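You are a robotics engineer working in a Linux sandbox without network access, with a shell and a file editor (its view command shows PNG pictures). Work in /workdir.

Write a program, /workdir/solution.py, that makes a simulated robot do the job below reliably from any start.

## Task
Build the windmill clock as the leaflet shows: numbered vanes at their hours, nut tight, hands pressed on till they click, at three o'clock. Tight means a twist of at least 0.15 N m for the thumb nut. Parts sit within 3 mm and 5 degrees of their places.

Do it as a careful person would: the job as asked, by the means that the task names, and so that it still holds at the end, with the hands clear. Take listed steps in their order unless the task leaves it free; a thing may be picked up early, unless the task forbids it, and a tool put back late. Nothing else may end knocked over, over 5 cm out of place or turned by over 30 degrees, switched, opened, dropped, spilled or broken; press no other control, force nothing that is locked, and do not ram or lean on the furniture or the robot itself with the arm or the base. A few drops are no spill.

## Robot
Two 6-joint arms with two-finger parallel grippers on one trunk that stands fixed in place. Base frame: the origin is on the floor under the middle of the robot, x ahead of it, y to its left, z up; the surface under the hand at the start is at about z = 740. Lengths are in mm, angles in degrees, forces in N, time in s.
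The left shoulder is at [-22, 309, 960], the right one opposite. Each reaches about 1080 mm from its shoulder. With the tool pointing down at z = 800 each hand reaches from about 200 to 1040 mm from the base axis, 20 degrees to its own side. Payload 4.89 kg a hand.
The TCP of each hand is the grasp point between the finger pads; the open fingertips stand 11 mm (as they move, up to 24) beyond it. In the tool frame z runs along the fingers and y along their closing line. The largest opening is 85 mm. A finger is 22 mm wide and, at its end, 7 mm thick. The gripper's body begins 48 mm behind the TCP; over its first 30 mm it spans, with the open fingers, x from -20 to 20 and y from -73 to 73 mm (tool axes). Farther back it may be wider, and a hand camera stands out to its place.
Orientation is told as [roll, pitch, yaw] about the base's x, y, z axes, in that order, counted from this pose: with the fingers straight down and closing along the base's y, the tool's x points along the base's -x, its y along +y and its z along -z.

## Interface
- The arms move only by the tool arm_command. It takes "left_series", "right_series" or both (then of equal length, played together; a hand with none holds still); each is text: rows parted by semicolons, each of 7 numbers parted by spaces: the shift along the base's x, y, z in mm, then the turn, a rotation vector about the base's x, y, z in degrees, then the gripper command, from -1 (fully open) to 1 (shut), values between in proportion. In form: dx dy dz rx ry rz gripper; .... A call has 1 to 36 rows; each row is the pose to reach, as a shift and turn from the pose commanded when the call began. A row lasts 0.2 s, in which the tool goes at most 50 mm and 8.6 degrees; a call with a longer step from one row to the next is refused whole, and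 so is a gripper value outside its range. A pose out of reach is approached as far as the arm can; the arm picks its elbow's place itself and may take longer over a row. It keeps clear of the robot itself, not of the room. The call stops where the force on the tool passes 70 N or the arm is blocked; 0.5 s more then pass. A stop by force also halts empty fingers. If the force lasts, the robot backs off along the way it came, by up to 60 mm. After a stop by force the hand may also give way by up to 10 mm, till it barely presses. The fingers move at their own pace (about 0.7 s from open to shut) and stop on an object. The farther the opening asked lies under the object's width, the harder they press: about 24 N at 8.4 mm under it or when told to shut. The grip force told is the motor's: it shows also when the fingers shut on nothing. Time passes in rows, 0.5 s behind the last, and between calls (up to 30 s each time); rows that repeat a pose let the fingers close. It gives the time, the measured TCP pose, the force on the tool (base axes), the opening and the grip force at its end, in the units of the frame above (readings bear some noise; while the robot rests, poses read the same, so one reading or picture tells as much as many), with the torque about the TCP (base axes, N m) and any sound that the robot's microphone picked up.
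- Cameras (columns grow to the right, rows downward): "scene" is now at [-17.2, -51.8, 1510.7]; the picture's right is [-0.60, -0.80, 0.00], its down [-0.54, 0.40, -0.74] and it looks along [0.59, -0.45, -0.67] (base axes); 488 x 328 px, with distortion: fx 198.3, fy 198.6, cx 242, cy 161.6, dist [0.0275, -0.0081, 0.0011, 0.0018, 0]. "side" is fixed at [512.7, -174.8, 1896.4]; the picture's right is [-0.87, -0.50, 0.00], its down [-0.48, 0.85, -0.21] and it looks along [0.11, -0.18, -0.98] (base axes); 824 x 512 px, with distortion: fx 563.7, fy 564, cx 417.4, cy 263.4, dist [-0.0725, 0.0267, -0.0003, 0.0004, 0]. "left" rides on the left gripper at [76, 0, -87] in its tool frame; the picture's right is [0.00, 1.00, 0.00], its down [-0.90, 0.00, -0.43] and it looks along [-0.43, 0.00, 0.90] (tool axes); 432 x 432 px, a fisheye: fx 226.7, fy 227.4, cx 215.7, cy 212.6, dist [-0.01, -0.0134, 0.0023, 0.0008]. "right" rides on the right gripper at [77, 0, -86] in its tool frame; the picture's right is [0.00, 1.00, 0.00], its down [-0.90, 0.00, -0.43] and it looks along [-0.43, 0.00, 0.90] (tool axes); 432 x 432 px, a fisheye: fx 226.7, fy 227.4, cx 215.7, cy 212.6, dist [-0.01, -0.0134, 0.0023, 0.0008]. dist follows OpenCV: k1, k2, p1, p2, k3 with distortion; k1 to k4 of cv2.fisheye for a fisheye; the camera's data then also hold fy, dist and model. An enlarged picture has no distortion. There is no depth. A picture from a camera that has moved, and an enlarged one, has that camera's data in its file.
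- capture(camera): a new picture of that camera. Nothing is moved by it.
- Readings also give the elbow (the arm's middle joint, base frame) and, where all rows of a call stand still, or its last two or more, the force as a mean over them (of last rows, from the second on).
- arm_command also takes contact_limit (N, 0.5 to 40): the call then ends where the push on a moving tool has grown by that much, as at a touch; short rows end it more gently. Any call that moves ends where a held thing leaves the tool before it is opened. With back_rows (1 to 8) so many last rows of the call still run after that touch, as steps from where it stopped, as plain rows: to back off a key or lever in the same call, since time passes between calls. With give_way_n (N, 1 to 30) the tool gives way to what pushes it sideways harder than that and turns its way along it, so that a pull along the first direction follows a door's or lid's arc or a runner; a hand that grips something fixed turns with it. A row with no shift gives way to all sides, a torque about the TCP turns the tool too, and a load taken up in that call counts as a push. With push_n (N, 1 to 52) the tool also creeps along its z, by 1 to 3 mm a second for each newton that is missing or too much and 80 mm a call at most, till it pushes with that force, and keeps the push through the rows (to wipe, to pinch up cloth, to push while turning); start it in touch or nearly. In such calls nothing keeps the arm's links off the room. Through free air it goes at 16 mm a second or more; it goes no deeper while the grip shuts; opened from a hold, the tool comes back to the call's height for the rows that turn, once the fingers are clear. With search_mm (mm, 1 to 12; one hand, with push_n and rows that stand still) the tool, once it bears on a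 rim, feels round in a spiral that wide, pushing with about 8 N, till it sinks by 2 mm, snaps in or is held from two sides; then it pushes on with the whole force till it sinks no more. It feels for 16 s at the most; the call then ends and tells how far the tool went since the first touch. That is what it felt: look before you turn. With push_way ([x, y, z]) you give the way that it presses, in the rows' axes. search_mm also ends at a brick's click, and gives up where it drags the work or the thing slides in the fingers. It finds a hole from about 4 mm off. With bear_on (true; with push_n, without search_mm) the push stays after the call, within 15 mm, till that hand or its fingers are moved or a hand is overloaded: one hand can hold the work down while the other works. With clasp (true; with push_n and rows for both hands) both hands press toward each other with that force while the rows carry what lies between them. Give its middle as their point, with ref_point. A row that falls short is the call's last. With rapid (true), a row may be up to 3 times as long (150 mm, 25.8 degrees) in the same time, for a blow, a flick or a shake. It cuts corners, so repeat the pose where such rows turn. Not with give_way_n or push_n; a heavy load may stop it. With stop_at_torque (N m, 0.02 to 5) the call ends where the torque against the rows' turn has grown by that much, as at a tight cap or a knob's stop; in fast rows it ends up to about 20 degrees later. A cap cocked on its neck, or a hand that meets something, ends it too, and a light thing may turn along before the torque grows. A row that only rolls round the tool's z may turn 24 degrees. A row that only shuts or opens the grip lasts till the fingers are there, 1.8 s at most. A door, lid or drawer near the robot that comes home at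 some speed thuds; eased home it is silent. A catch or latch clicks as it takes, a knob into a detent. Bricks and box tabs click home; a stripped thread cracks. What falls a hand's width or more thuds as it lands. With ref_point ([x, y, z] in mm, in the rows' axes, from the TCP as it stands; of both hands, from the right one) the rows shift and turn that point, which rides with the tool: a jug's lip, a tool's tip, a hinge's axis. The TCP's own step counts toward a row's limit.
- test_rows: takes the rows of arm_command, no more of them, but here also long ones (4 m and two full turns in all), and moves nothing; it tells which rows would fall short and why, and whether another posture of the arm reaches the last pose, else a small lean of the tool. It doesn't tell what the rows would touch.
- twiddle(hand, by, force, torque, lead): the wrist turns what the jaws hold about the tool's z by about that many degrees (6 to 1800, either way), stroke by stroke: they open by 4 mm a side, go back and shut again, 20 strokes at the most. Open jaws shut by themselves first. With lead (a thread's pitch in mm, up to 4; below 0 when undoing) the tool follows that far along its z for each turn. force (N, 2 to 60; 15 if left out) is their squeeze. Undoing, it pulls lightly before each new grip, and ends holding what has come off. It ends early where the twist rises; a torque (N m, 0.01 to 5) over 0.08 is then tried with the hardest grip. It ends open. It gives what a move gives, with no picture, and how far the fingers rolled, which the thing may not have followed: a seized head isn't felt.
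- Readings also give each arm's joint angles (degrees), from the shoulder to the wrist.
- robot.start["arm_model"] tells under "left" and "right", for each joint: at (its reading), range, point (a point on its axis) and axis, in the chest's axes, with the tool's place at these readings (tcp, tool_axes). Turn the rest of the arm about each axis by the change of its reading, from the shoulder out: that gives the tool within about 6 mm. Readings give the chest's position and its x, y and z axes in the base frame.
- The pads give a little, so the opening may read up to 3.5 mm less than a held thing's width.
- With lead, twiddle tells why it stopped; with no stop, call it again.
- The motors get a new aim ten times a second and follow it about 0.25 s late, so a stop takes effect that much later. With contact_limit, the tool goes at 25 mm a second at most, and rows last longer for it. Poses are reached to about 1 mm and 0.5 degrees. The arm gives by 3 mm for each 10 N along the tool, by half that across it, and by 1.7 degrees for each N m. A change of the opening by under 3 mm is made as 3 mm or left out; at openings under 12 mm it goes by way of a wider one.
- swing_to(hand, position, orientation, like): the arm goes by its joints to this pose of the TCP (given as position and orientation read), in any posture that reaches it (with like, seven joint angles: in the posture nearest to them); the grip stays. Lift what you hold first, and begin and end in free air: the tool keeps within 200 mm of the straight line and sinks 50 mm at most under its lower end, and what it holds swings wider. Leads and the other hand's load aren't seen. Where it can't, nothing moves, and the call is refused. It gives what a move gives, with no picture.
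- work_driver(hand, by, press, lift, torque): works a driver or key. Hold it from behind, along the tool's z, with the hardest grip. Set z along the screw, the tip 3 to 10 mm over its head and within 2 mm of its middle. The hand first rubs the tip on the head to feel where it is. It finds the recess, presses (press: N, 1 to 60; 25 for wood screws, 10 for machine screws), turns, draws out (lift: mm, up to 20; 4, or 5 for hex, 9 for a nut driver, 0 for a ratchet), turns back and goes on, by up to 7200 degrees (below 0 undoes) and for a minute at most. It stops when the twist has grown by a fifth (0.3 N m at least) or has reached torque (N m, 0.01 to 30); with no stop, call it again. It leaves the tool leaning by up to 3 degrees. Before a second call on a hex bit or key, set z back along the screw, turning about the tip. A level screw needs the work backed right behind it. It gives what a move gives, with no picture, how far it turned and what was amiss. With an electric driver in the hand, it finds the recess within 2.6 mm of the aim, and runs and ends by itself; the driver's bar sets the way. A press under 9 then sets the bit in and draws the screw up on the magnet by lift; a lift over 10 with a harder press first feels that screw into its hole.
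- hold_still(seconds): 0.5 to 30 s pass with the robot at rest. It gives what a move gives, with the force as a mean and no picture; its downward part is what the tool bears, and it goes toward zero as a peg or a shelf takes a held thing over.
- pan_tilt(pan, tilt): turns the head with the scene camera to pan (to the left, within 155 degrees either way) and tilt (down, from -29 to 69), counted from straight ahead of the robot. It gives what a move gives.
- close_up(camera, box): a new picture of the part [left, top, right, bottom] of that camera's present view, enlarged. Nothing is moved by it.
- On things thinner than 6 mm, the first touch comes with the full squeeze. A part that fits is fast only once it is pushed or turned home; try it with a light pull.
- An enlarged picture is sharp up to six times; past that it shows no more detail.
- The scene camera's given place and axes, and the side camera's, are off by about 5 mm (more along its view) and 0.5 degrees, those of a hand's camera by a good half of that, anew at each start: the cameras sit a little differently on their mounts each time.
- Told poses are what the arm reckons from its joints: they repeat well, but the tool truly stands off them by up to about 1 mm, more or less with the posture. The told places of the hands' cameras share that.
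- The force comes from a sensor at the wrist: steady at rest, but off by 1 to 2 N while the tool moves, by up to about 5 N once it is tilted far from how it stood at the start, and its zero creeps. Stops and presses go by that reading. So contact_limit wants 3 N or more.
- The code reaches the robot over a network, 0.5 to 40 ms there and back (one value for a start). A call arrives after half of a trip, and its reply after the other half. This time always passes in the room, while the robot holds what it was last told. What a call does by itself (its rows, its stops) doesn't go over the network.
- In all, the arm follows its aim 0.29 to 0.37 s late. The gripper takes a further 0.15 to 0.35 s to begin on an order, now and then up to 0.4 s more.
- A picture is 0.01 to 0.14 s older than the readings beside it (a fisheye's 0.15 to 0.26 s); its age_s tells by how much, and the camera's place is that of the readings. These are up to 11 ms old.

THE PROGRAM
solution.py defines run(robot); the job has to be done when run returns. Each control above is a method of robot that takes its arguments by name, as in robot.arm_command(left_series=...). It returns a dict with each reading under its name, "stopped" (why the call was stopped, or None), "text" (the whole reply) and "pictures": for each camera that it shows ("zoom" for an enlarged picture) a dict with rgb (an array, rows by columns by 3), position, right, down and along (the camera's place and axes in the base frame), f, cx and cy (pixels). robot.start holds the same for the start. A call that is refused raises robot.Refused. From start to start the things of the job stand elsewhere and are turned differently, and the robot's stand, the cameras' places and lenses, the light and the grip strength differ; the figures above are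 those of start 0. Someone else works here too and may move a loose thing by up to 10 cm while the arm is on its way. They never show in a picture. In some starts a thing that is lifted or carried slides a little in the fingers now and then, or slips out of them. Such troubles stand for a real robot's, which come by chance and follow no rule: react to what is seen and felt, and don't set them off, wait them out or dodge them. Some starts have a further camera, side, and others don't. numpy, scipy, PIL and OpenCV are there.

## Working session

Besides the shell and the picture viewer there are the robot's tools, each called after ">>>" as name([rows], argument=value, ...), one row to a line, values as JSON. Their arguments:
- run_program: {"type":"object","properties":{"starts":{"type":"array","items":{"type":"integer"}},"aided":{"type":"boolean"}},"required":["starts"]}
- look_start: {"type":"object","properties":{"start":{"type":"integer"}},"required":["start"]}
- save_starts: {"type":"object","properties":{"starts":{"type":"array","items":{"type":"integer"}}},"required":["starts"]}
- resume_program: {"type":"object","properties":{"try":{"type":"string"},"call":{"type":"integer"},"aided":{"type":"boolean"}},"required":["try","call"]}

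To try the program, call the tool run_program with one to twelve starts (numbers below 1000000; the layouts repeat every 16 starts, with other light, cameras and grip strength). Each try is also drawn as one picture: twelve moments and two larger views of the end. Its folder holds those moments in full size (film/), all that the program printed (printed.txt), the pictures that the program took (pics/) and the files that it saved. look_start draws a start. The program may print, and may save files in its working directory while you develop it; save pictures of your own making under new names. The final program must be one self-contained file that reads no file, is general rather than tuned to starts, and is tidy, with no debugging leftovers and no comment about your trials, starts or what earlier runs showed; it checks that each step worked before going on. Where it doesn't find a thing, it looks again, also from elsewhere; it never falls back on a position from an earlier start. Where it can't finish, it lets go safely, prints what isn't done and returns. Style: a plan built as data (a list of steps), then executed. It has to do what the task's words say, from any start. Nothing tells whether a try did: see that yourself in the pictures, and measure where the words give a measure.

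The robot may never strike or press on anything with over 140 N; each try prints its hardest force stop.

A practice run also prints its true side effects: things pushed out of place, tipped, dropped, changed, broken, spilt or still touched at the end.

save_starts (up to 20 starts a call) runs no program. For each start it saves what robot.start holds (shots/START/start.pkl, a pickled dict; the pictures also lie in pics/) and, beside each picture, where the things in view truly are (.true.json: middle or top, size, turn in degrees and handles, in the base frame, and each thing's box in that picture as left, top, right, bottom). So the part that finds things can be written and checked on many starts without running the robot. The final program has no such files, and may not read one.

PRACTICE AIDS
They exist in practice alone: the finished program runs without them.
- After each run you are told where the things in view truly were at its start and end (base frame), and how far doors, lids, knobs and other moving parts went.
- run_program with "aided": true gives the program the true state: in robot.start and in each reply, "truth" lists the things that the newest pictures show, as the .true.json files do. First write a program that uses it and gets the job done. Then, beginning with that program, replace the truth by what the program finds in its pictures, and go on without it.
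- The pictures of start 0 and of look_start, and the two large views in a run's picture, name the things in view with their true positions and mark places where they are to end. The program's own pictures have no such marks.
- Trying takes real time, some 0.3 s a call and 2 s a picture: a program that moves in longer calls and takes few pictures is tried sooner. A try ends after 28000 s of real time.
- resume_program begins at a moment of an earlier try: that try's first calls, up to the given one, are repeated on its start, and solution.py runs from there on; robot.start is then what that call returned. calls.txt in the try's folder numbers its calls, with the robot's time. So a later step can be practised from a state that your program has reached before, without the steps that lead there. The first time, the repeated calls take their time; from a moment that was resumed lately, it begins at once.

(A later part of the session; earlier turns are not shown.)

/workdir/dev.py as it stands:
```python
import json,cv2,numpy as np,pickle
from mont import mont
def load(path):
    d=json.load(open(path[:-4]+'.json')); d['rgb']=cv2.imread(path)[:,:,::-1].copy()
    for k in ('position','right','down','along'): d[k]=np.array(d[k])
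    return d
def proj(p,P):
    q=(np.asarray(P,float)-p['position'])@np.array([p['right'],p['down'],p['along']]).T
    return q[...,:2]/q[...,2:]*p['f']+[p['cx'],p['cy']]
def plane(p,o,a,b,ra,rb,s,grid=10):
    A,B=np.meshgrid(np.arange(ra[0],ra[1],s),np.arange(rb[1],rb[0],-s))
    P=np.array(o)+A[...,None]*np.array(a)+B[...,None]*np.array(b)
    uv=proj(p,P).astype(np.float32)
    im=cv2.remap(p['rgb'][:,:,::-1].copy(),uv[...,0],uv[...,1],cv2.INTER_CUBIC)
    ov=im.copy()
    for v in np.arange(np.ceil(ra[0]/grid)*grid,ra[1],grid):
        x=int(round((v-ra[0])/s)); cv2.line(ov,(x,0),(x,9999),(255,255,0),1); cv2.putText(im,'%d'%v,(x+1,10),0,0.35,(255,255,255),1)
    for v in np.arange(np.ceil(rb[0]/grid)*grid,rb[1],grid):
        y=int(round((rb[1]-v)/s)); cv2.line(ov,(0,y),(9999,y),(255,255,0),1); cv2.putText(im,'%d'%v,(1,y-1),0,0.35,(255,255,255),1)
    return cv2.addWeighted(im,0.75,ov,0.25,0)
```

```bash
cd /workdir; cat src/e_scene.py
```

```text
# ---------------------------------------------------------------- where things are

def box(centre, *half):
    """The corners of a box around a point, or around a pose's origin."""
    corners = np.array(list(itertools.product(*((-h, h) for h in half))), float)
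    return apply(centre, corners) if np.ndim(centre) == 2 else corners + centre


def around(points, margin):
    return (points[::5, None] + box(np.zeros(3), margin, margin, 0)).reshape(-1, 3)


class Scene:
    """What is known of the board, the wheel and the loose parts, and how it is found out."""

    HAND_CORNERS = np.array([(x, y, z, 1) for x, y in rectangle(25, 73) for z in (-48, -240)]
                            + [(105, y, -90, 1) for y in (-25, 25)]).T
    BEYOND = 150.0             # no part of an arm goes farther beyond the board's right end, toward the wall
    FOREARM = 53.0             # half of its thickness
    TRAVEL_HEIGHT = 125.0      # of the TCP over the board: the fingers clear the spindle
    FOUND = 0.55               # the least score of a part that counts as seen
    WHEEL_FOUND = 0.4
    STATIONS = [(0, -330, 0), (0, 330, 0), (0, 0, 0),      # x, y and yaw on the board, to survey from
                (40, -440, 90), (40, 440, 90), (0, -150, 90), (0, 150, 90)]

    def __init__(self, link):
        self.link, self.arms = link, [Arm(link, "right"), Arm(link, "left")]
        self.board = self.wheel = self.working = None
        self.mounted = [("plain", 12)]     # kinds and hours; the vane for twelve comes mounted
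        self.loose = []
        self.leads = []                    # places at which a part went missing
        self.ghosts = []                   # parts that were not there on a closer look

    @property
    def clock(self):
        return FRAME + joined(MODELS[kind].shape.at(seat(kind, hour)) for kind, hour in self.mounted)

    @property
    def seated(self):
        return [Part(kind, self.wheel @ seat(kind, hour)) for kind, hour in self.mounted]

    def mount(self, kind, hour):
        """Notes that a part which was loose now belongs to the clock."""
        self.mounted.append((kind, hour))
        self.loose = [part for part in self.loose if not (part.kind == kind and part.is_at(self.seated[-1]))]

    def heights(self, points, margin=0.0):
        """How high the points are over the board, widened by the margin, or over the table."""
        local = apply(inv(self.board), points)
        return local[..., 2] + BOARD_THICKNESS * (abs(local[..., :2]) > BOARD_SIZE / 2 + margin).any(-1)

    def strain(self, arm, tools):
        """What tool poses cost: more where the hand nears the leaflet or the wall, infinite out of bounds."""
        corners = (inv(self.board) @ tools @ self.HAND_CORNERS)[..., :2, :]
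        behind = corners[..., 0, :].max(-1) - BOARD_SIZE[0] / 2
        beside = -corners[..., 1, :].min(-1) - BOARD_SIZE[1] / 2
        forearm = self.FOREARM - apply(inv(self.board), arm.posture(tools).forearm)[..., 1] - BOARD_SIZE[1] / 2
        allowed = arm.reaches(tools) & (np.maximum(beside, forearm) < self.BEYOND)
        return np.where(allowed, 1.5 * (behind - 15).clip(0) + 0.3 * (beside - 70).clip(0), np.inf)

    def travel(self, arm, pose):
        """Moves the empty hand to the pose, once the other arm is out of the way."""
        if self.working is not arm:
            self.park(self.arms[arm is self.arms[0]])
            self.working = arm
        arm.travel(pose, self.board[2, 3] + self.TRAVEL_HEIGHT)

    def park(self, arm):
        pose = level(*arm.base[:2] * (1, 0.85) + (380, 0), TABLE + 290) @ DOWN
        if abs(difference(pose, arm.aim)).max() > 5:
            arm.travel(pose, TABLE + 200)

    def viewpoint(self, arm, target, distance, yaws, least_tilt=0):
        """The best pose from which the arm's camera looks down on the target, and its cost."""
        outward = np.cross((0, 0, -1), unit((target - arm.base) * (1, 1, 0)))
        options = list(itertools.product(range(least_tilt, 41, 10), enumerate(yaws)))
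        back = shift(*-arm.lens[:3, 3] - distance * unit(np.array([-0.14, 0, 1])))
        poses = np.array([shift(*target) @ turn(*outward * tilt) @ turn(z=yaw) @ DOWN @ back
                          for tilt, (_, yaw) in options])
        costs = [tilt + 2 * rank for tilt, (rank, _) in options] + self.strain(arm, poses)
        return costs.min(), poses[costs.argmin()]

    def view(self, target, distance, yaws=None, arm=None, least_tilt=0):
        """Brings a hand's camera over the target. Returns that arm."""
        choices = []
        for each in [arm] if arm else self.arms:
            near = heading(each.aim @ DOWN) + np.array([0, 40, -40, 80, -80, 130, -130, 180])
            cost, pose = self.viewpoint(each, target, distance, near if yaws is None else yaws, least_tilt)
            cost += 0.05 * norm(target - each.base) + 15 * (each is not self.working)
            choices.append((cost, pose, each))
        cost, pose, arm = min(choices, key=lambda choice: choice[0])
        if cost == np.inf:
            raise Trouble(f"no camera gets a view of {target.round()}")
        if not arm.calibrated:
            self.calibrate(arm)
        self.travel(arm, pose)
        return arm

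    # ------------------------------------------------------------ the wheel

    def spot_wheel(self):
        """Finds the wheel roughly, from wherever the cameras are; else from other places."""
        head, plane = Camera(self.link.robot, "scene"), level(700, -100, TABLE + BOARD_THICKNESS)
        for pan in (None, 0, -45, 45):
            if pan is not None:
                self.link.call("pan_tilt", pan=pan, tilt=45)
                for arm, side in zip(self.arms, (-1, 1)):
                    arm.travel(level(450, side * (350 - abs(pan) * 3), TABLE + 330) @ DOWN, TABLE + 300)
            whole = head.picture()
            cameras = [lambda points: head.picture(whole.told, points)] + [a.picture for a in self.arms]
            for picture, closer in zip([whole, None, None], cameras):
                for rough in sightings(self.clock, 20, [picture or closer(None)], plane, (450, 800), 4, count=3):
                    match = self.search_wheel([closer(box(rough.pose, 170, 170, 20))], rough.pose, 40)
                    if match.score > self.WHEEL_FOUND:
                        self.wheel = self.board = match.pose
                        return
        raise Trouble("the clock frame is nowhere to be seen")

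    def search_wheel(self, pictures, near, reach):
        clock = self.clock
        guesses = sightings(clock, 20, pictures, near, (130 + reach, 130 + reach), 2, count=3)
        score, pose = best_of(fit(clock, shift(z=z) @ guess.pose, pictures, LEVEL, 6)
                              for guess in guesses for z in (-10, 0, 10))
        hours = round(wrapped(heading(near) - heading(pose)) / 30)
        unturned = fit(clock, pose @ turn(z=30 * hours), pictures, LEVEL, 3)
        if unturned.score > score - 0.06:      # a full wheel looks much the same at every hour
            score, pose = unturned
        return Match(score, level(*pose[:2, 3], near[2, 3], heading(pose)))

    def find_wheel(self, arm=None):
        """Looks for the wheel around the place where it was."""
        for distance, tilt in ((300, 0), (400, 10)):
            viewer = self.view(self.wheel[:3, 3], distance, arm=arm, least_tilt=tilt)
            match = self.search_wheel([viewer.picture(box(self.wheel, 200, 240, 20))], self.wheel, 130)
            if match.score > self.WHEEL_FOUND:
                self.wheel = match.pose
                return
        raise Trouble("the clock frame is not where it was")

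    def calibrate(self, arm):
        """Finds how the camera sits on the hand, from several views of the wheel."""
        arm.calibrated = True
        try:
            self.find_wheel(arm)
            pictures = []
            for distance, yaw, tilt in ((260, 0, 0), (190, 100, 0), (210, 0, 30), (190, -100, 0)):
                yaw += arm.posture(arm.aim).bearing
                self.view(apply(self.wheel, (0, 0, 20)), distance, [yaw, yaw + 25, yaw - 25], arm, tilt)
                pictures += [arm.picture(box(self.wheel @ shift(z=20), h, h, 10)) for h in (125, 55)]
            self.adjust(arm.camera, pictures)
        except Trouble:
            arm.calibrated, arm.camera.mount = False, np.eye(4)
            raise

    def adjust(self, camera, pictures):
        clock, trials = self.clock, []
        for depth in (-12, -6, 0, 6, 12):
            camera.mount = shift(z=depth)
            trials.append((fit(clock, self.wheel, pictures[::2], LEVEL, 7, calibrate=True), camera.mount))
        match, camera.mount = max(trials, key=lambda trial: trial[0].score)
        start = level(*match.pose[:2, 3], self.wheel[2, 3], heading(match.pose))
        wheel = fit(clock, start, pictures, LEVEL * (1, 1, 0.2, 1, 1, 1), 3, calibrate=True).pose
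        if min(fit(clock, wheel, [picture], FIXED, 0).score for picture in pictures) < 0.3:
            raise Trouble(f"the {camera.name} camera could not be calibrated")
        self.wheel, self.board = wheel, shift(z=wheel[2, 3] - self.board[2, 3]) @ self.board

    def track_wheel(self, pictures, others=Shape()):
        """Takes the wheel's pose anew from pictures in which it is about where it was.

        Others hide a part of it and cast shadows on the rest: then less of it has to show.
        """
        clock = self.clock
        match = fit(clock, self.wheel, pictures, FLAT, 5, others)
        if match.score < self.FOUND:
            moves = [turn(z=yaw) for yaw in (-8, -4, 4, 8)] + [shift(*step) for step in circle(7, 6)]
            guesses = [match.pose] + [self.wheel @ move for move in moves]
            match = best_of([match] + [fit(clock, guess, pictures, FLAT, 5, others) for guess in guesses])
        if match.score < self.WHEEL_FOUND - 0.1 * bool(others.lumps):
            raise Trouble("the wheel is not where it was")
        self.wheel = match.pose

    def is_seated(self, kind, hour, pictures, rise=0.0):
        """Whether the pictures show this part on its seat, or by rise above it."""
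        model, place = MODELS[kind], shift(z=rise) @ self.wheel @ seat(kind, hour)
        above = joined(MODELS[other].shape.at(self.wheel @ seat(other, at)) for other, at in self.mounted
                       if MODELS[other].seat[2, 3] > model.seat[2, 3])
        guesses = [place @ turn(z=yaw) for yaw in ((0,) if model.symmetry == 360 else (-10, 0, 10))]
        flat, free = (best_of(fit(model.shape, guess, pictures, slack, 3, above) for guess in guesses)
                      for slack in (FLAT, FREE))
        seen = free if free.score > flat.score + 0.15 else flat
        off, lifted = difference(seen.pose, place), apply(seen.pose - place, model.shape.points)[:, 2].max()
        return (seen.score > 0.45 and norm(off[:2]) < 2.5 and off[2] < 2 and lifted < 4.5
                and (model.symmetry < 360 or abs(off[5]) < 4))

    def amiss(self):
        """The mounted parts that none of several views shows on their seats."""
        doubtful = self.mounted[1:]
        for yaw in (0, 120, -120):
            if doubtful:
                yaws = heading(self.wheel) + yaw + np.array([0, 30, -30, 60, -60])
                arm = self.view(apply(self.wheel, (0, 0, 30)), 250, yaws, least_tilt=20 * (yaw == 0))
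                self.track_wheel([arm.picture(box(self.wheel @ shift(z=25), 150, 150, 0))])
                doubtful = [place for place in doubtful if not self.confirms(arm, *place)]
        return doubtful

    def confirms(self, arm, kind, hour):
        part = Part(kind, self.wheel @ seat(kind, hour))
        pictures = [arm.picture(around(part.points, 10))]
        return (self.is_seated(kind, hour, pictures)
                and (kind not in NUMERALS or numeral(pictures, part.pose) in (kind, None)))

    # ------------------------------------------------------------ loose parts

    def from_spindle(self, points):
        """How near to the spindle the points come, seen from above."""
        return norm(points[..., :2] - self.wheel[:2, 3], axis=-1).min(-1)

    def on_wheel(self, part):
        return self.from_spindle(part.points) < DIAL_RADIUS + 7

    def on_spindle(self, part):
        return self.from_spindle(part.pose[None, :3, 3]) < 6

    def locate(self, guess, pictures, crowded=False):
        """Fits a part near the guess: lying flat, else leaning on the board's edge, else on other things."""
        shape, eye, pivot = guess.model.shape, pictures[0].place[:3, 3], guess.middle
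        pictures = [picture for picture in pictures if picture.shows(guess.points).mean() > 0.1] or pictures
        flat = shift(*pivot) @ turn(z=heading(guess.pose)) @ shift(*-apply(inv(guess.pose), pivot))
        crowded = crowded or self.on_wheel(guess) or any(map(guess.touches, self.loose))

        def raised(pose, height):
            return shift(*(pivot - eye) * height / (pivot - eye)[2]) @ pose

        def resting(pose, height=0, margin=0):
            for _ in range(2):
                pose = raised(pose, height - self.heights(apply(pose, shape.points), margin).min())
            return pose

        def tilted(*angles):
            return [shift(*pivot) @ turn(*angle * way) @ shift(*-pivot) @ flat
                    for angle in angles for way in circle(1, 8)]

        def likely(match, stage):
            points = apply(match.pose, shape.points)
            sunk, afloat = -self.heights(points, -2.5).min(), self.heights(points, 2.5).min() * (not crowded)
            doubt = 0.04 * stage + 0.03 * max(sunk - 2, afloat - 2, 0) + 0.004 * max(lean(match.pose) - 20, 0)
            return Match(match.score - doubt, match.pose)

        top = self.board[2, 3] - flat[2, 3]
        board = BOARD.at(shift(z=-1.5) @ self.board)
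        beside_rim = RIM_RADIUS - 8 < self.from_spindle(guess.points) < DIAL_RADIUS + 20
        roof = self.clock.at(self.wheel) if beside_rim else Shape()
        stages = [(FLAT, board + roof, [raised(flat, top), raised(flat, top - BOARD_THICKNESS)]),
                  (FREE, board, [guess.pose] + [resting(pose) for pose in tilted(8, 20, 35)])]
        if crowded:
            stages.append((FREE, board, [resting(pose, h) for pose in [flat] + tilted(15) for h in (10, 20, 32, 50)]))
        best = Match(0.0, guess.pose)
        for stage, (slack, others, starts) in enumerate(stages):
            if best.score < 0.8:
                best = best_of([best] + [likely(fit(shape, start, pictures, slack, 4, others), stage)
                                         for start in starts])
        kind = numeral(pictures, best.pose) if guess.model is VANE_MODEL else guess.kind
        afloat = self.heights(apply(best.pose, shape.points), -2.5).min() > 0 and not crowded
        pose = resting(best.pose, margin=-2.5) if afloat else best.pose
        return Part(kind or guess.kind, pose, best.score - 0.12 * (kind is None))

    def sighted(self, kind, pictures, plane, half, count):
        model = MODELS[kind]
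        turns = range(0, model.symmetry, 5)
        return [Part(kind, pose, score) for score, pose in
                sightings(model.shape, model.face, pictures, plane, half, 1.3, turns, count, model.dark)]

    def recognise(self, pictures, plane, half, kinds):
        """The loose parts of these kinds that the pictures show around the plane's origin."""
        vanes = any(MODELS[kind] is VANE_MODEL for kind in kinds)
        guesses = self.sighted("plain", pictures, plane, half, 20) if vanes else []
        for kind in kinds:
            if MODELS[kind] is not VANE_MODEL:
                guesses += self.sighted(kind, pictures, plane, half, 5)
        mounted, found = self.seated, []
        for guess in sorted(guesses, key=lambda part: -part.score):
            sure = [part for part in mounted + found if part.score > 0.75]
            if guess.score > 0.45 and not any(guess.is_at(part) for part in sure):
                found.append(self.locate(guess, pictures))
                found[-1].score -= 0.1 * sum(found[-1].is_at(ghost) for ghost in self.ghosts)
        found = sorted(found, key=lambda part: -part.score)
        return [part for k, part in enumerate(found) if part.score > self.FOUND
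                and not any(part.is_at(other) for other in mounted + found[:k])]

    def track_board(self, pictures):
        """Takes the board's pose anew, unless the pictures leave it open where along its length they lie."""
        matches = [fit(BOARD, self.board @ shift(y=y), pictures, FLAT, 15) for y in (0, -20, 20, -40, 40)]
        best = best_of(matches)
        rival = best_of(match for match in matches if norm((match.pose - best.pose)[:3, 3]) > 4)
        if best.score > max(rival.score + 0.06, 0.6):
            self.board = best.pose

    def survey(self, x, y, yaw):
        """Notes the loose parts around this place on the board."""
        wanted = Counter(kind for kind, _ in {step[1:] for step in PLAN if step.kind} - set(self.mounted))
        plane, half = self.board @ level(x, y, 0, yaw), (220, 270)
        arm = self.view(plane[:3, 3], 500, heading(plane) + np.array([0, 180, 30, -30]))
        tiles = [arm.picture(box(plane @ shift(*corner), 115, 140, 0)) for corner in rectangle(105, 130)]
        self.track_board(tiles)
        found = self.recognise(tiles, plane, half, list(wanted))
        missed = [part for part in self.loose if not any(map(part.is_at, found))]
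        aside = [part for part in missed
                 if self.on_spindle(part) or (abs(apply(inv(plane), part.middle)[:2]) + 50 > half).any()]
        buried = [Part(part.kind, part.pose, self.FOUND) for part in missed
                  if part not in aside and any(map(part.touches, found))]
        found = sorted(found + aside + buried, key=lambda part: -part.score)
        self.loose = [part for k, part in enumerate(found)
                      if [other.kind for other in found[:k]].count(part.kind) < wanted[part.kind]]

    def examine(self, part, arm):
        """Looks at a loose part from the hand over it. Returns it as it is now, or None if it is gone."""
        pictures = [arm.picture(around(part.points, 18))]
        seen = self.locate(part, pictures)
        if seen.score < 0.8:      # it may lie on a thing that it hides
            higher = self.locate(seen, pictures, crowded=True)
            seen = higher if higher.score > seen.score + 0.04 else seen
        if seen.score < 0.7:
            plane = level(*part.middle[:2], part.pose[2, 3])
            others = [self.locate(guess, pictures) for guess in self.sighted(part.kind, pictures, plane, (80, 80), 3)]
            seen = max([seen] + [other for other in others if norm(other.middle - part.middle) < 30],
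                       key=lambda each: each.score)
        if seen.score < self.FOUND:
            self.ghosts.append(part)
            self.lose(part)
            return None
        self.loose = [other for other in self.loose if other is not part and not other.is_at(seen)] + [seen]
        return seen

    def inspect(self, part):
        """Examines a loose part from straight above; what no camera gets a view of is no part of the clock."""
        try:
            return self.examine(part, self.view(part.middle, 280))
        except Trouble:
            self.ghosts.append(part)
            self.lose(part)
            raise

    def lose(self, part):
        self.loose.remove(part)
        self.leads.append(part.middle)

    def follow_leads(self):
        while self.leads:
            self.survey(*apply(inv(self.board), self.leads.pop())[:2].clip(-350, 350) * (0.3, 1), 0)

    def find(self, kind):
        """Follows the leads, then searches the whole board, until a loose part of this kind is known."""
        self.follow_leads()
        for station in self.STATIONS:
            if any(part.kind == kind for part in self.loose):
                return
            self.survey(*station)
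        if not any(part.kind == kind for part in self.loose):
            self.ghosts.clear()
            raise Trouble(f"no {kind} is to be seen")
```

```bash
cd /workdir; cat src/a_head.py src/c_vision.py; cat lab.py; cat exp/dev.py
```

```text
"""Builds the windmill clock: vanes, hub cover, thumb nut, hour hand and minute hand.

Parts are found by fitting their edges in the hand cameras' pictures. Each is picked up, measured
again in the fingers, set on its place under a force limit and checked before the next step begins.
Lengths are in mm and angles in degrees; a pose is a 4 x 4 matrix in the robot's base frame.
"""
import functools
import itertools
from collections import Counter, namedtuple

import cv2
import numpy as np
from scipy.spatial import ConvexHull, KDTree
from scipy.spatial.transform import Rotation

# What to do, in the leaflet's order: a method of Job, the kind of part and the hour at which it points.
Step = namedtuple("Step", "action kind hour", defaults=(None, None))
PLAN = [
    Step("look_round"),
    Step("draw_frame_near"),
    Step("set_vane", "III", 3),
    Step("set_vane", "VI", 6),
    Step("set_vane", "IX", 9),
    *(Step("set_vane", "plain", hour) for hour in (1, 2, 4, 5, 7, 8, 10, 11)),
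    Step("check_parts"),
    Step("set_cover", "cover", 12),
    Step("start_nut", "nut", 12),
    Step("check_parts"),
    Step("tighten_nut", "nut", 12),
    Step("press_hand", "hour hand", 3),
    Step("press_hand", "minute hand", 12),
    Step("put_frame_back"),
    Step("check_parts"),
]

TABLE = 740.0          # rough height of the table top
BOARD_THICKNESS = 9.0
FULL_OPENING = 85.0


class Trouble(Exception):
    """A step did not go as planned; it may be tried again."""


# ---------------------------------------------------------------- poses

def rigid(rotation=np.eye(3), place=(0, 0, 0)):
    pose = np.eye(4)
    pose[:3, :3], pose[:3, 3] = rotation, place
    return pose


def turn(x=0.0, y=0.0, z=0.0):
    """The pose that turns by this rotation vector."""
    return rigid(Rotation.from_rotvec([x, y, z], degrees=True).as_matrix())


def shift(x=0.0, y=0.0, z=0.0):
    return rigid(place=(x, y, z))


def level(x, y, z, yaw=0.0):
    return shift(x, y, z) @ turn(z=yaw)


def nudged(pose, change):
    """The pose shifted by change[:3] and turned about its own origin by change[3:], base axes."""
    return rigid(turn(*change[3:])[:3, :3] @ pose[:3, :3], pose[:3, 3] + change[:3])


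def difference(pose, start):
    """The change that nudges start to pose."""
    spin = Rotation.from_matrix(pose[:3, :3] @ start[:3, :3].T).as_rotvec(degrees=True)
    return np.r_[pose[:3, 3] - start[:3, 3], spin]


def apply(pose, points):
    return np.asarray(points, float) @ pose[:3, :3].T + pose[:3, 3]


def lean(pose):
    """How far the pose's z axis is from the vertical, up or down."""
    return np.degrees(np.arccos(np.clip(abs(pose[..., 2, 2]), 0, 1)))


def heading(pose):
    return np.degrees(np.arctan2(pose[1, 0], pose[0, 0]))


def wrapped(angle, period=360.0):
    return (angle + period / 2) % period - period / 2


def unit(vectors):
    return vectors / np.maximum(norm(vectors, axis=-1, keepdims=True), 1e-9)


inv, norm = np.linalg.inv, np.linalg.norm
DOWN = turn(y=180)     # the tool with its fingers straight down, closing along the base's y


# ---------------------------------------------------------------- pictures

Match = namedtuple("Match", "score pose")
# How far a fitted pose may stray from its guess: shifts along x, y, z and turns about them.
FIXED = np.full(6, 0.01)
FLAT = np.array([30, 30, 0.01, 0.01, 0.01, 30])
LEVEL = np.array([30, 30, 10, 0.01, 0.01, 30])
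FREE = np.array([30, 30, 4, 12, 12, 30])
MOUNT = np.array([3, 3, 7, 0.4, 0.4, 0.4])


def best_of(matches):
    return max(matches, key=lambda match: match.score, default=Match(0.0, np.eye(4)))


class Camera:
    """Takes enlarged pictures; mount is how the camera truly sits, relative to its told place."""

    def __init__(self, robot, name):
        self.robot, self.name, self.mount = robot, name, np.eye(4)
        self.native = robot.start["pictures"][name]
        self.size = np.array(self.native["rgb"].shape[1::-1])

    def picture(self, place=None, points=None, hand=Shape()):
        """A picture of the whole view, or of these points as the camera sees them from its place."""
        low, high = np.zeros(2), self.size
        if points is not None:
            local = apply(inv(place), points)
            slope = norm(local[:, :2], axis=1) / np.maximum(local[:, 2], 1)
            spread = np.arctan(slope).clip(0, 0.95) if self.native["model"] == "fisheye" else slope
            pixels = (unit(local[:, :2]) * spread[:, None] * self.native["f"]
                      + (self.native["cx"], self.native["cy"])).clip(0, self.size)
            half = np.maximum(np.ptp(pixels, axis=0) / 2 + 6, 40)
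            middle = ((pixels.min(0) + pixels.max(0)) / 2)
            low, high = (middle - half).clip(0), np.minimum(middle + half, self.size)
        reply = self.robot.close_up(camera=self.name, box=[int(v) for v in (*low, *high)])
        return Picture(reply["pictures"]["zoom"], self, hand)


def told_place(data):
    return rigid(np.transpose([data["right"], data["down"], data["along"]]), data["position"])


class Picture:
    """A picture without distortion; hand is the shape of the gripper that stands in its way."""

    def __init__(self, data, camera, hand):
        self.colours = cv2.GaussianBlur(data["rgb"].astype(np.float32), (0, 0), 0.8)
        self.told, self.camera, self.hand = told_place(data), camera, hand
        self.focal, self.middle = data["f"], np.array([data["cx"], data["cy"]]) - 0.25     # to pixel centres

    @property
    def place(self):
        return self.told @ self.camera.mount

    def project(self, points):
        local = apply(inv(self.place), points)
        return local[..., :2] / np.maximum(local[..., 2:], 1) * self.focal + self.middle

    def shows(self, points):
        pixels = self.project(points)
        shown = ((pixels > 2) & (pixels < np.subtract(self.colours.shape[1::-1], 3))).all(-1)
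        shown[shown] = ~self.hand.hides(points[shown], self.place[:3, 3])
        return shown

    def sample(self, pixels):
        return cv2.remap(self.colours, pixels.astype(np.float32), None, cv2.INTER_LINEAR,
                         borderMode=cv2.BORDER_REPLICATE)

    def edges_across(self, pixels, normals, reach):
        """Edges on a line across each pixel: their offsets and strengths from 0 to 1."""
        offsets = np.arange(-np.ceil(reach) - 2, np.ceil(reach) + 3)
        line = pixels[:, None] + offsets[:, None] * normals[:, None]
        aside = 1.5 * normals[:, None, ::-1] * (1, -1)
        before, on, after = (self.sample(line + k * aside) for k in (-1, 0, 1))
        profile = (before + on + after) / 3
        slope = norm(profile[:, 2:] - profile[:, :-2], axis=-1) / 2
        low, peak, high = slope[:, :-2], slope[:, 1:-1], slope[:, 2:]
        drift = norm(after - before, axis=-1)[:, 2:-2] / 3
        faint = 1.8 + 0.012 * profile[:, 2:-2].mean(-1)
        strength = (peak ** 2 - 2 * drift ** 2).clip(0) / (peak ** 2 + faint ** 2)
        fine = 0.5 * (low - high) / np.minimum(low - 2 * peak + high, -1e-6)
        return offsets[2:-2] + fine.clip(-1, 1), strength * (peak >= low) * (peak > high)


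class Trace:
    """The edges that one picture shows near those of a shape, within reach (mm) of them."""

    def __init__(self, picture, shape, pose, reach, others):
        eye = picture.place[:3, 3]
        points, tangents = shape.edges(apply(inv(pose), eye))
        placed = apply(pose, points)
        seen = picture.shows(placed)
        seen[seen] = ~others.hides(placed[seen], eye)
        self.picture, self.points, self.share = picture, points[seen], seen.mean()
        if seen.any():
            self.pixels = picture.project(placed[seen])
            along = picture.project(apply(pose, self.points + tangents[seen])) - self.pixels
            scale = picture.focal / np.median(norm(placed[seen] - eye, axis=1))
            self.normals = unit(along)[:, ::-1] * (1, -1)
            self.weights = (norm(along, axis=1) / scale).clip(0, 1)
            self.reach = max(reach * scale, 3)
            self.offsets, self.strengths = picture.edges_across(self.pixels, self.normals, self.reach)

    def gaps(self, pose, spread):
        """How far the edges found lie from the shape's, and how likely each is the right one."""
        moved = ((self.picture.project(apply(pose, self.points)) - self.pixels) * self.normals).sum(1)
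        gaps = self.offsets - moved[:, None]
        return gaps, self.strengths * np.exp(-0.5 * (gaps / spread) ** 2)

    def equations(self, pose, spread):
        """Weighted rows for a change of the pose and of the camera's mount, and their right side."""
        gaps, likely = self.gaps(pose, spread)
        total = likely.sum(1) + 1e-9
        place, placed = self.picture.place, apply(pose, self.points)
        local = apply(inv(place), placed)
        slope = np.c_[self.normals, -(self.normals * local[:, :2]).sum(1) / local[:, 2]]
        slope *= self.picture.focal / local[:, 2:]
        pull = slope @ place[:3, :3].T
        rows = np.c_[pull, np.radians(np.cross(placed - pose[:3, 3], pull)),
                     -slope, -np.radians(np.cross(local, slope))]
        weight = np.sqrt(self.weights * total / (total + 0.3)) / (0.5 + spread)
        return rows * weight[:, None], (likely * gaps).sum(1) / total * weight


def fit(shape, guess, pictures, slack, reach, others=Shape(), calibrate=False):
    """Moves the shape from the guess until its edges lie on those in the pictures.

    The score is the share of its edges found there. With calibrate, the camera's mount is fitted too.
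    """
    pose, camera = guess, pictures[0].camera
    firmness = 1 / np.r_[slack[:5], FIXED[5] if shape is COVER else slack[5], MOUNT]     # the cover is round
    free = 12 if calibrate else 6
    for near, rounds in ((reach, 8), (reach / 4, 4), (0, 3)):
        traces = [Trace(picture, shape, pose, near, others) for picture in pictures]
        traces = [trace for trace in traces if len(trace.points) >= 8]
        if sum(max(trace.share, len(trace.points) / 400) for trace in traces) < 0.2:
            return Match(0.0, guess)
        for progress in np.linspace(1, 0, rounds):
            rows, sides = zip(*(t.equations(pose, (t.reach / 2.5) ** progress) for t in traces))
            drift = np.r_[difference(pose, guess), difference(camera.mount, np.eye(4))]
            rows = np.vstack([*rows, np.diag(firmness)])[:, :free]
            change = np.linalg.solve(rows.T @ rows, rows.T @ np.r_[(*sides, -drift * firmness)])
            pose = nudged(pose, change[:6])
            if calibrate:
                camera.mount = camera.mount @ nudged(np.eye(4), change[6:])
    found = np.concatenate([trace.gaps(pose, 1.0)[1].max(1) for trace in traces])
    return Match(np.average(found, weights=np.concatenate([t.weights for t in traces])), pose)


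def flatten(pictures, plane, half, pixel):
    """What the pictures show of a plane around its origin; rows go along its x, columns along y."""
    x, y = np.meshgrid(*(np.arange(-h, h + pixel / 2, pixel) for h in half), indexing="ij")
    points = apply(plane, np.stack([x, y, 0 * x], -1))
    image, known = np.zeros((*x.shape, 3), np.float32), np.zeros(x.shape, bool)
    for picture in pictures:
        new = ~known
        new[new] = picture.shows(points[new])
        image[new], known = picture.sample(picture.project(points))[new], known | new
    return image, known


def sightings(shape, face, pictures, plane, half, pixel, turns=range(0, 360, 5), count=6, dark=()):
    """Likely poses of a shape that lies on the plane, by the outline that it has at the height face.

    At the points dark, if any, the shape is darker than what lies around it.
    """
    image, known = flatten(pictures, plane @ shift(z=face), half, pixel)
    tone = np.log(cv2.GaussianBlur(image, (0, 0), 0.7) + 25)
    dx, dy = (cv2.Sobel(tone, cv2.CV_32F, *order) / 8 for order in ((0, 1), (1, 0)))
    xx, xy, yy = (cv2.GaussianBlur((a * b).sum(-1), (0, 0), 0.8) for a, b in ((dx, dx), (dx, dy), (dy, dy)))
    known = cv2.erode(known.astype(np.float32), np.ones((7, 7)))
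    points, tangents = shape.edges(np.array([0, 0, 1e4]))
    chosen = np.flatnonzero((abs(points[:, 2] - face) < 1) & (abs(tangents[:, 2]) < 0.5))
    chosen = chosen[::1 + len(chosen) // 70]
    points, ways = points[chosen], np.degrees(np.arctan2(tangents[chosen, 1], tangents[chosen, 0]))
    middle = points.mean(0) * (1, 1, 0)
    margin = int(norm(points - middle, axis=1).max() / pixel) + 2
    fields = []
    for angle in np.radians(np.arange(0, 180, 15)):
        c, s = np.cos(angle), np.sin(angle)
        across = s * s * xx - 2 * s * c * xy + c * c * yy
        field = (4 * across - 3 * (xx + yy)).clip(0) / (across + 0.025 ** 2) * known
        field = cv2.dilate(field.astype(np.float32), np.ones((3, 3)))
        fields.append(np.pad(cv2.GaussianBlur(field, (0, 0), 0.8), margin))
    darkness = cv2.morphologyEx(tone.max(-1), cv2.MORPH_BLACKHAT, np.ones((int(26 / pixel) | 1,) * 2))
    darkness = np.pad((darkness / 0.35).clip(0, 1), margin)

    def mean_under(layers, spots, yaw):
        steps = np.rint(apply(turn(z=yaw), spots - middle) / pixel).astype(int) + margin
        return sum(layer[row:row + len(known), column:column + known.shape[1]]
                   for layer, (row, column, _) in zip(layers, steps)) / len(steps)

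    scores = np.array([mean_under([fields[round(way / 15) % 12] for way in ways + yaw], points, yaw)
                       * (mean_under(itertools.repeat(darkness), dark, yaw) if len(dark) else 1) for yaw in turns])
    best, found = scores.max(0), []
    while len(found) < count and best.max() > 0.3:
        row, column = np.unravel_index(best.argmax(), best.shape)
        yaw = turns[scores[:, row, column].argmax()]
        pose = plane @ level(row * pixel - half[0], column * pixel - half[1], 0, yaw) @ shift(*-middle)
        found.append(Match(best.max(), pose))
        cv2.circle(best, (int(column), int(row)), int(20 / pixel), 0, -1)
    return found


def numeral(pictures, pose):
    """Reads a vane's numeral; one without is "plain"."""
    image, known = flatten(pictures, pose @ shift(42, 0, 9), (15, 16), 0.5)
    grey = image.mean(-1)[:, ::-1]
    paper = cv2.morphologyEx(grey, cv2.MORPH_CLOSE, np.ones((1, 17)))
    ink = (1 - (grey + 5) / (paper + 5)).astype(np.float32)
    if known.mean() < 0.9:
        return None
    if np.percentile(ink, 90) < 0.15:
        return "plain"
    likeness = {}
    for name, strokes in NUMERALS.items():
        pattern = np.zeros((51, 55), np.float32)
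        for bottom, top in strokes:
            cv2.line(pattern, (round(27 + 2 * bottom), 3), (round(27 + 2 * top), 47), 1, 5)
        pattern = cv2.GaussianBlur(pattern, (0, 0), 1.2)
        likeness[name] = cv2.matchTemplate(ink, pattern, cv2.TM_CCOEFF_NORMED).max()
    best = max(likeness, key=likeness.get)
    return best if likeness[best] > 0.55 else None
import pickle,json,time,glob,sys
from mont import mont
def load(*names):
    g={}
    exec(compile(''.join(open(f'/workdir/src/{n}.py').read() for n in names),'sol','exec'),g); return g
globals().update({k:v for k,v in load('a_head','b_shapes','c_vision').items() if not k.startswith('__')})
class Cam:
    def __init__(s,mount=np.eye(4)): s.mount=mount
def pic(d,cam):
    hand=gripper(d['width']).at(d['tool']) if 'tool' in d else Shape()
    p=Picture(d,cam,hand); p.rgb=d['rgb']; return p
def overlay(p,items,k=2,others=Shape()):
    im=cv2.resize(p.rgb[:,:,::-1],None,fx=k,fy=k,interpolation=cv2.INTER_CUBIC)
    for shape,pose in items:
        P,_=shape.edges(apply(inv(pose),p.place[:3,3])); P=apply(pose,P); P=P[p.shows(P)&~others.hides(P,p.place[:3,3])]
        for u in p.project(P): cv2.circle(im,(int((u[0]*k+(k-1)/2)*16),int((u[1]*k+(k-1)/2)*16)),14,(0,255,0),-1,cv2.LINE_AA,4)
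    return im
def ps(T): return '[%.1f %.1f %.1f | yaw %.1f lean %.1f]'%(*T[:3,3],heading(T),lean(T))
G=load('a_head','b_shapes','c_vision','d_arm','e_scene','f_planner','g_job'); globals().update({k:v for k,v in G.items() if not k.startswith('__')})
class FakeRobot:
    def __init__(s,n): s.start=pickle.load(open(f'/workdir/shots/{n%16}/start.pkl','rb'))
def truth(n):
    T={}
    for f in glob.glob(f'/workdir/shots/{n%16}/pics/*.true.json'):
        for t in json.load(open(f))['things']: T[(t['name'],tuple(t['centre']))]=t
    return list(T.values())
NAMES={'plain vane':'plain','number three vane':'III','number six vane':'VI','number nine vane':'IX','hub cover':'cover','thumb nut':'nut','hour hand':'hour hand','minute hand':'minute hand'}
def rundata(run): return pickle.load(open(f'/workdir/runs/{run}/dev.pkl','rb'))
def runpic(run,call,D=None):
    D=D or rundata(run); d=dict([m for m in D['meta'] if m['call']==call][0])
    files=sorted(glob.glob(f'/workdir/runs/{run}/pics/*_zoom.png'),key=lambda f:int(f.split('/')[-1].split('_')[0]))[-len(D['meta']):]
    d['rgb']=cv2.imread(files[[m['call'] for m in D['meta']].index(call)])[:,:,::-1].copy()
    p=pic(d,Cam(d.get('mount',np.eye(4)))); p.d=d; return p
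def clock_of(mounted): return FRAME+joined(MODELS[k].shape.at(seat(k,h)) for k,h in mounted)
def sheet(ims,cols=3,size=520,out='/workdir/tmp/a.png'):
    ims=[cv2.copyMakeBorder(cv2.resize(i,None,fx=size/max(i.shape[:2]),fy=size/max(i.shape[:2]),interpolation=cv2.INTER_AREA),0,size,0,size,0)[:size,:size] for i in ims]
    ims+=[0*ims[0]]*(-len(ims)%cols)
    cv2.imwrite(out,np.vstack([np.hstack(ims[k:k+cols]) for k in range(0,len(ims),cols)]))
def auto(p,k=2):
    d=p.d; items=[]; others=Shape()
    if d.get('load'): items.append((MODELS[d['load'][0]].shape,d['tool']@d['load'][1])); others=items[0][0].at(items[0][1])
    im=overlay(p,items+[(MODELS[k_].shape,T) for k_,T in d['loose']],k)
    im2=overlay(p,[(clock_of(d['mounted']),d['wheel'])],k,others)
    m=(im2[...,1]>200)&(im2[...,0]<80)&(im2[...,2]<80); im[m]=(255,255,0)
    return im
class FakeLink:
    def __init__(s,start): s.robot=type('R',(),{'start':start})(); s.reading=start
def scene_at(run,call,D=None):
    D=D or rundata(run); d=[m for m in D['meta'] if m['call']==call][0]
    S=Scene(FakeLink(D['start'])); S.wheel,S.board,S.mounted=d['wheel'],d['board'],list(d['mounted']); S.loose=[Part(k,T) for k,T in d['loose']]
    return S


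# ======================= development harness (not part of the solution)
import time as _time, pickle as _pickle, traceback as _tb, sys as _sys, json as _json, os as _os
_LOG=open('log.txt','w',buffering=1); _META=[]; _STATES={}; _T0=_time.time()
def ps(T): return '[%.1f %.1f %.1f | yaw %.1f lean %.1f]'%(*T[:3,3],heading(T),lean(T))
def pd(v): return '('+' '.join('%.1f'%x for x in v)+')'
def log(*a): print(*a,file=_LOG)
class Spy:
    def __init__(s, robot, n=0):
        s._r=robot; s.start=robot.start; s.Refused=robot.Refused; s.last=robot.start; s.n=n
    def __getattr__(s, name):
        f=getattr(s._r,name)
        def call(**kw):
            fr=_sys._getframe(1); names=[]
            while fr and len(names)<40: names.append(fr.f_code.co_name); fr=fr.f_back
            tag='<'.join([n for n in names if n not in ('call','follow','move','picture','<lambda>','<listcomp>','wrapper','travel','<genexpr>')][:2])
            try: r=f(**kw)
            except s.Refused as e: log('REFUSED',name,tag,e); raise
            s.n+=1
            if name in ('close_up','capture'):
                d=dict(list(r['pictures'].values())[0]); d.pop('rgb'); c=kw['camera']; d.update(cam=c,tag=tag,box=kw.get('box'),call=s.n)
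                if c in ('left','right'):
                    spin=Rotation.from_euler('xyz',s.last[c+'_orientation'],degrees=True).as_matrix()
                    d.update(tool=rigid(spin,s.last[c+'_position'])@DOWN,width=s.last[c+'_width'])
                    d['mount']=[a.camera.mount for a in _JOB.scene.arms if a.side==c][0]
                    d.update(wheel=_JOB.scene.wheel,board=_JOB.scene.board,mounted=list(_JOB.scene.mounted),loose=[(p.kind,p.pose) for p in _JOB.scene.loose],
                             load=_JOB.load and (_JOB.load.kind,_JOB.load.hold))
                _META.append(d); log('#%d'%s.n,'pic',c,tag)
            else:
                s.last=r; h=kw.get('hand') or ('left' if 'left_series' in kw else 'right' if 'right_series' in kw else (_JOB.scene.working.side if _JOB.scene.working else 'right'))
                opts={k:v for k,v in kw.items() if not k.endswith('series') and k!='hand'}
                if name!='hold_still' or r.get('heard') or r['stopped'] or 'nut' in tag or 'press' in tag:
                    log('#%d'%s.n,'t%.0f/%.0f'%(r['t'],_time.time()-_T0),name[:4],h[0],tag,opts or '',pd(r[h+'_position']),pd(r[h+'_orientation']),'w',r[h+'_width'],'F',pd(r.get(h+'_mean force',r[h+'_wrist_force'])),'Mz',r[h+'_torque'][2],
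                        r.get('heard') or '',('STOP '+r['stopped'][:150]) if r['stopped'] else '')
                extra=[l for l in r['text'].split('\n') if 'out of reach' in l or not any(l.startswith(k) for k in ('left','right','t:','chest','head','heard','stopped'))]
                if extra and any(extra): log('   text:',' / '.join(extra)[:500])
            return r
        return call
_fit=fit
def fit(shape,guess,pictures,slack,reach,others=Shape(),calibrate=False):
    m=_fit(shape,guess,pictures,slack,reach,others,calibrate); who=_sys._getframe(1).f_code.co_name
    if who=='<genexpr>': who=_sys._getframe(2).f_code.co_name
    if who in ('measure_load','track_wheel','is_seated','track_board'): log('     fit',who,len(shape.points),'%.2f'%m.score,ps(m.pose),pd(difference(m.pose,guess)))
    return m
def _wrap(cls,name,show):
    f=getattr(cls,name)
    def wrapper(self,*a,**k):
        t=_time.process_time(); r=f(self,*a,**k); log('  ==',name,show(self,a,r),'cpu %.1f'%(_time.process_time()-t)); return r
    setattr(cls,name,wrapper)
_wrap(Scene,'survey',lambda s,a,r:(a,[(p.kind,ps(p.pose),round(p.score,2)) for p in s.loose]))
_wrap(Scene,'examine',lambda s,a,r:r and (r.kind,ps(r.pose),round(r.score,2),pd(difference(r.pose,a[0].pose))))
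_wrap(Scene,'calibrate',lambda s,a,r:(ps(s.wheel),pd(difference(a[0].camera.mount,np.eye(4)))))
_wrap(Scene,'find_wheel',lambda s,a,r:ps(s.wheel))
_wrap(Planner,'choose',lambda s,a,r:r[2] and (a,ps(r[0].pose),r[1].side,ps(r[2].tool),r[2].cost,r[2].width,r[2].opening,r[3]))
_wrap(Planner,'free_spot',lambda s,a,r:ps(r))
_wrap(Job,'settle',lambda s,a,r:'%.1f'%(s.load.pose[2,3]-(s.scene.wheel@a[0])[2,3]))
_wrap(Job,'point',lambda s,a,r:pd(difference(s.load.pose,s.scene.wheel@a[0])))
def _state(job):
    S=job.scene
    return dict(home=job.home,todo=set(job.todo),fastened=job.fastened,wheel=S.wheel,board=S.board,mounted=list(S.mounted),loose=[(p.kind,p.pose,p.score) for p in S.loose],leads=list(S.leads),working=S.working and S.working.side,
        arms={a.side:dict(aim=a.aim,opening=a.opening,mount=a.camera.mount,calibrated=a.calibrated) for a in S.arms},
        load=job.load and (job.load.arm.side,job.load.kind,job.load.hour,job.load.hold))
def _restore(job,st):
    S=job.scene; A={a.side:a for a in S.arms}
    S.wheel,S.board,S.mounted,S.leads,S.working=st['wheel'],st['board'],st['mounted'],st['leads'],A.get(st['working'])
    job.home=st.get('home',st['wheel'])
    S.loose=[Part(*p) for p in st['loose']]; job.fastened=st.get('fastened',('nut',12) in S.mounted)
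    for k,v in st['arms'].items(): a=A[k]; a.aim,a.opening,a.camera.mount,a.calibrated=v['aim'],v['opening'],v['mount'],v['calibrated']
    if st['load']: job.load=Load(A[st['load'][0]],*st['load'][1:])
def checkpoint(job,index):
    spy=job.link.robot; _STATES[spy.n]=dict(_state(job),index=index,reading={k:v for k,v in spy.last.items() if k!='pictures'})
    _pickle.dump(dict(states=_STATES,meta=_META,start=spy.start),open('dev.pkl','wb'))
STOP_AT=None; RESUME=None; EXPERIMENT=None
def run(robot):
    global _JOB
    index=0
    if RESUME:
        old=_pickle.load(open('/workdir/runs/%s/dev.pkl'%RESUME[0],'rb')); st=old['states'][RESUME[1]]
        spy=Spy(robot,RESUME[1]); spy.start=old['start']; job=_JOB=Job(spy); spy.last=job.link.reading=st['reading']; _restore(job,st); index=RESUME[2] if len(RESUME)>2 else st['index']
    else:
        spy=Spy(robot); job=_JOB=Job(spy)
    job.todo=set(range(index,len(PLAN)))
    if RESUME and len(RESUME)==2 and 'todo' in st: job.todo=set(st['todo'])
    class Stop(Exception): pass
    perform=job.perform
    def traced(step):
        nonlocal index
        index=min(job.todo); checkpoint(job,index); log('STEP',index,describe(step),'call',spy.n)
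        if step.action==STOP_AT or index==STOP_AT: raise Stop
        perform(step)
    job.perform=traced
    try:
        if EXPERIMENT: EXPERIMENT(job)
        else:
            job.work(); index=min(job.todo,default=len(PLAN))
            checkpoint(job,index); log('END',index,'call',spy.n)
            job.withdraw()
    except Stop: pass
    except BaseException: print(_tb.format_exc()[-700:]); log(_tb.format_exc())
    checkpoint(job,index) if spy.n not in _STATES else None
    print('reached step',index,'of',len(PLAN),'calls',spy.n,'t',spy.last['t'],'real',int(_time.time()-_T0))
_print=print
def print(*a,**k):
    _print(*a,**k)
    if 'file' not in k: _print('PRINT',*a,file=_LOG)
_wrap(Planner,'raking',lambda s,a,r:(r[0].side,ps(r[1]),pd(r[2])))
_wrap(Scene,'amiss',lambda s,a,r:r)
_wrap(Job,'nip_up',lambda s,a,r:r)

_wrap(Planner,'handle',lambda s,a,r:(r[0].side,ps(r[1].tool),ps(a[0])))
```

```bash
cd /workdir; cat tmp/lg.sh; awk '/^STEP 3/{c++} c==1' runs/048_start191/log.txt | grep -v "track_wheel" | tail -22; grep -c is_seated runs/048_start191/log.txt;  grep -A0 "fit is_seated" runs/048_start191/log.txt | head -60
```

```text
#!/bin/bash
# lg.sh run from to
sed -n "/^STEP $2 /,/^STEP $3 /p" runs/$1/log.txt | grep -v "pic \|fit track_board\|view<\|park<" | sed 's/np.float64//g; s/stopped in row//; s/; the commanded.*//; s/the force on the tool changed by as much as was asked//; s/ cpu .*//' | cut -c1-${4:-200}
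#89 t162/300 arm_ r line_up<bring  (702.2 -13.5 808.0) (0.2 0.2 -2.1) w 39.6 F (-0.3 0.2 0.3) Mz 0.01  
#91 pic right measure_load<measure_both
     fit measure_load 264 0.84 [716.2 -14.6 785.3 | yaw 179.1 lean 0.1] (0.3 -0.0 0.0 -0.0 -0.0 -0.1)
#92 t165/305 arm_ r line_up<bring  (702.5 -18.7 809.1) (0.2 0.2 0.7) w 39.6 F (0.2 0.8 0.3) Mz 0.0  
#94 pic right measure_load<measure_both
     fit measure_load 264 0.80 [716.0 -18.9 786.3 | yaw -178.2 lean 0.1] (-0.4 0.2 -0.0 0.0 0.0 0.0)
#95 t168/310 arm_ r line_up<bring  (702.2 -16.6 808.7) (0.2 0.2 -0.9) w 39.6 F (-0.3 0.7 0.2) Mz 0.0  
#97 pic right measure_load<measure_both
     fit measure_load 264 0.83 [716.0 -17.2 786.1 | yaw -179.7 lean 0.1] (0.1 0.1 -0.0 0.0 0.0 -0.0)
#98 t173/318 arm_ r settle<set_vane {'contact_limit': 9} (701.5 -16.2 792.6) (0.1 0.1 -0.9) w 39.6 F (-1.9 -0.9 7.4) Mz 0.0  
  == settle 2.1 cpu 0.0
#99 t175/321 arm_ r set_opening<let_go  (701.5 -16.2 792.6) (0.1 0.1 -0.8) w 49.2 F (-0.3 -0.3 0.9) Mz 0.0  
#100 t176/322 arm_ r let_go<release  (701.6 -16.4 833.7) (0.1 0.1 -0.8) w 49.2 F (-0.2 0.2 -0.3) Mz -0.01  
#102 pic right look_at_seat<release
PRINT set vane (VI at 6): the VI does not sit on its place
#103 t180/327 arm_ r view<find_wheel  (842.5 -16.7 957.6) (0.1 0.2 -0.8) w 49.2 F (-0.4 0.2 -0.1) Mz 0.0  
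#105 pic right find_wheel<recover
  == find_wheel [807.0 -16.6 747.8 | yaw -0.3 lean 0.0] cpu 1.1
#106 t183/332 arm_ r view<amiss  (798.3 -42.9 941.1) (10.0 -17.6 -1.9) w 49.2 F (0.5 0.5 1.0) Mz 0.0  
#108 pic right amiss<check_parts
#109 pic right confirms<amiss
  == amiss [] cpu 1.1
0
```

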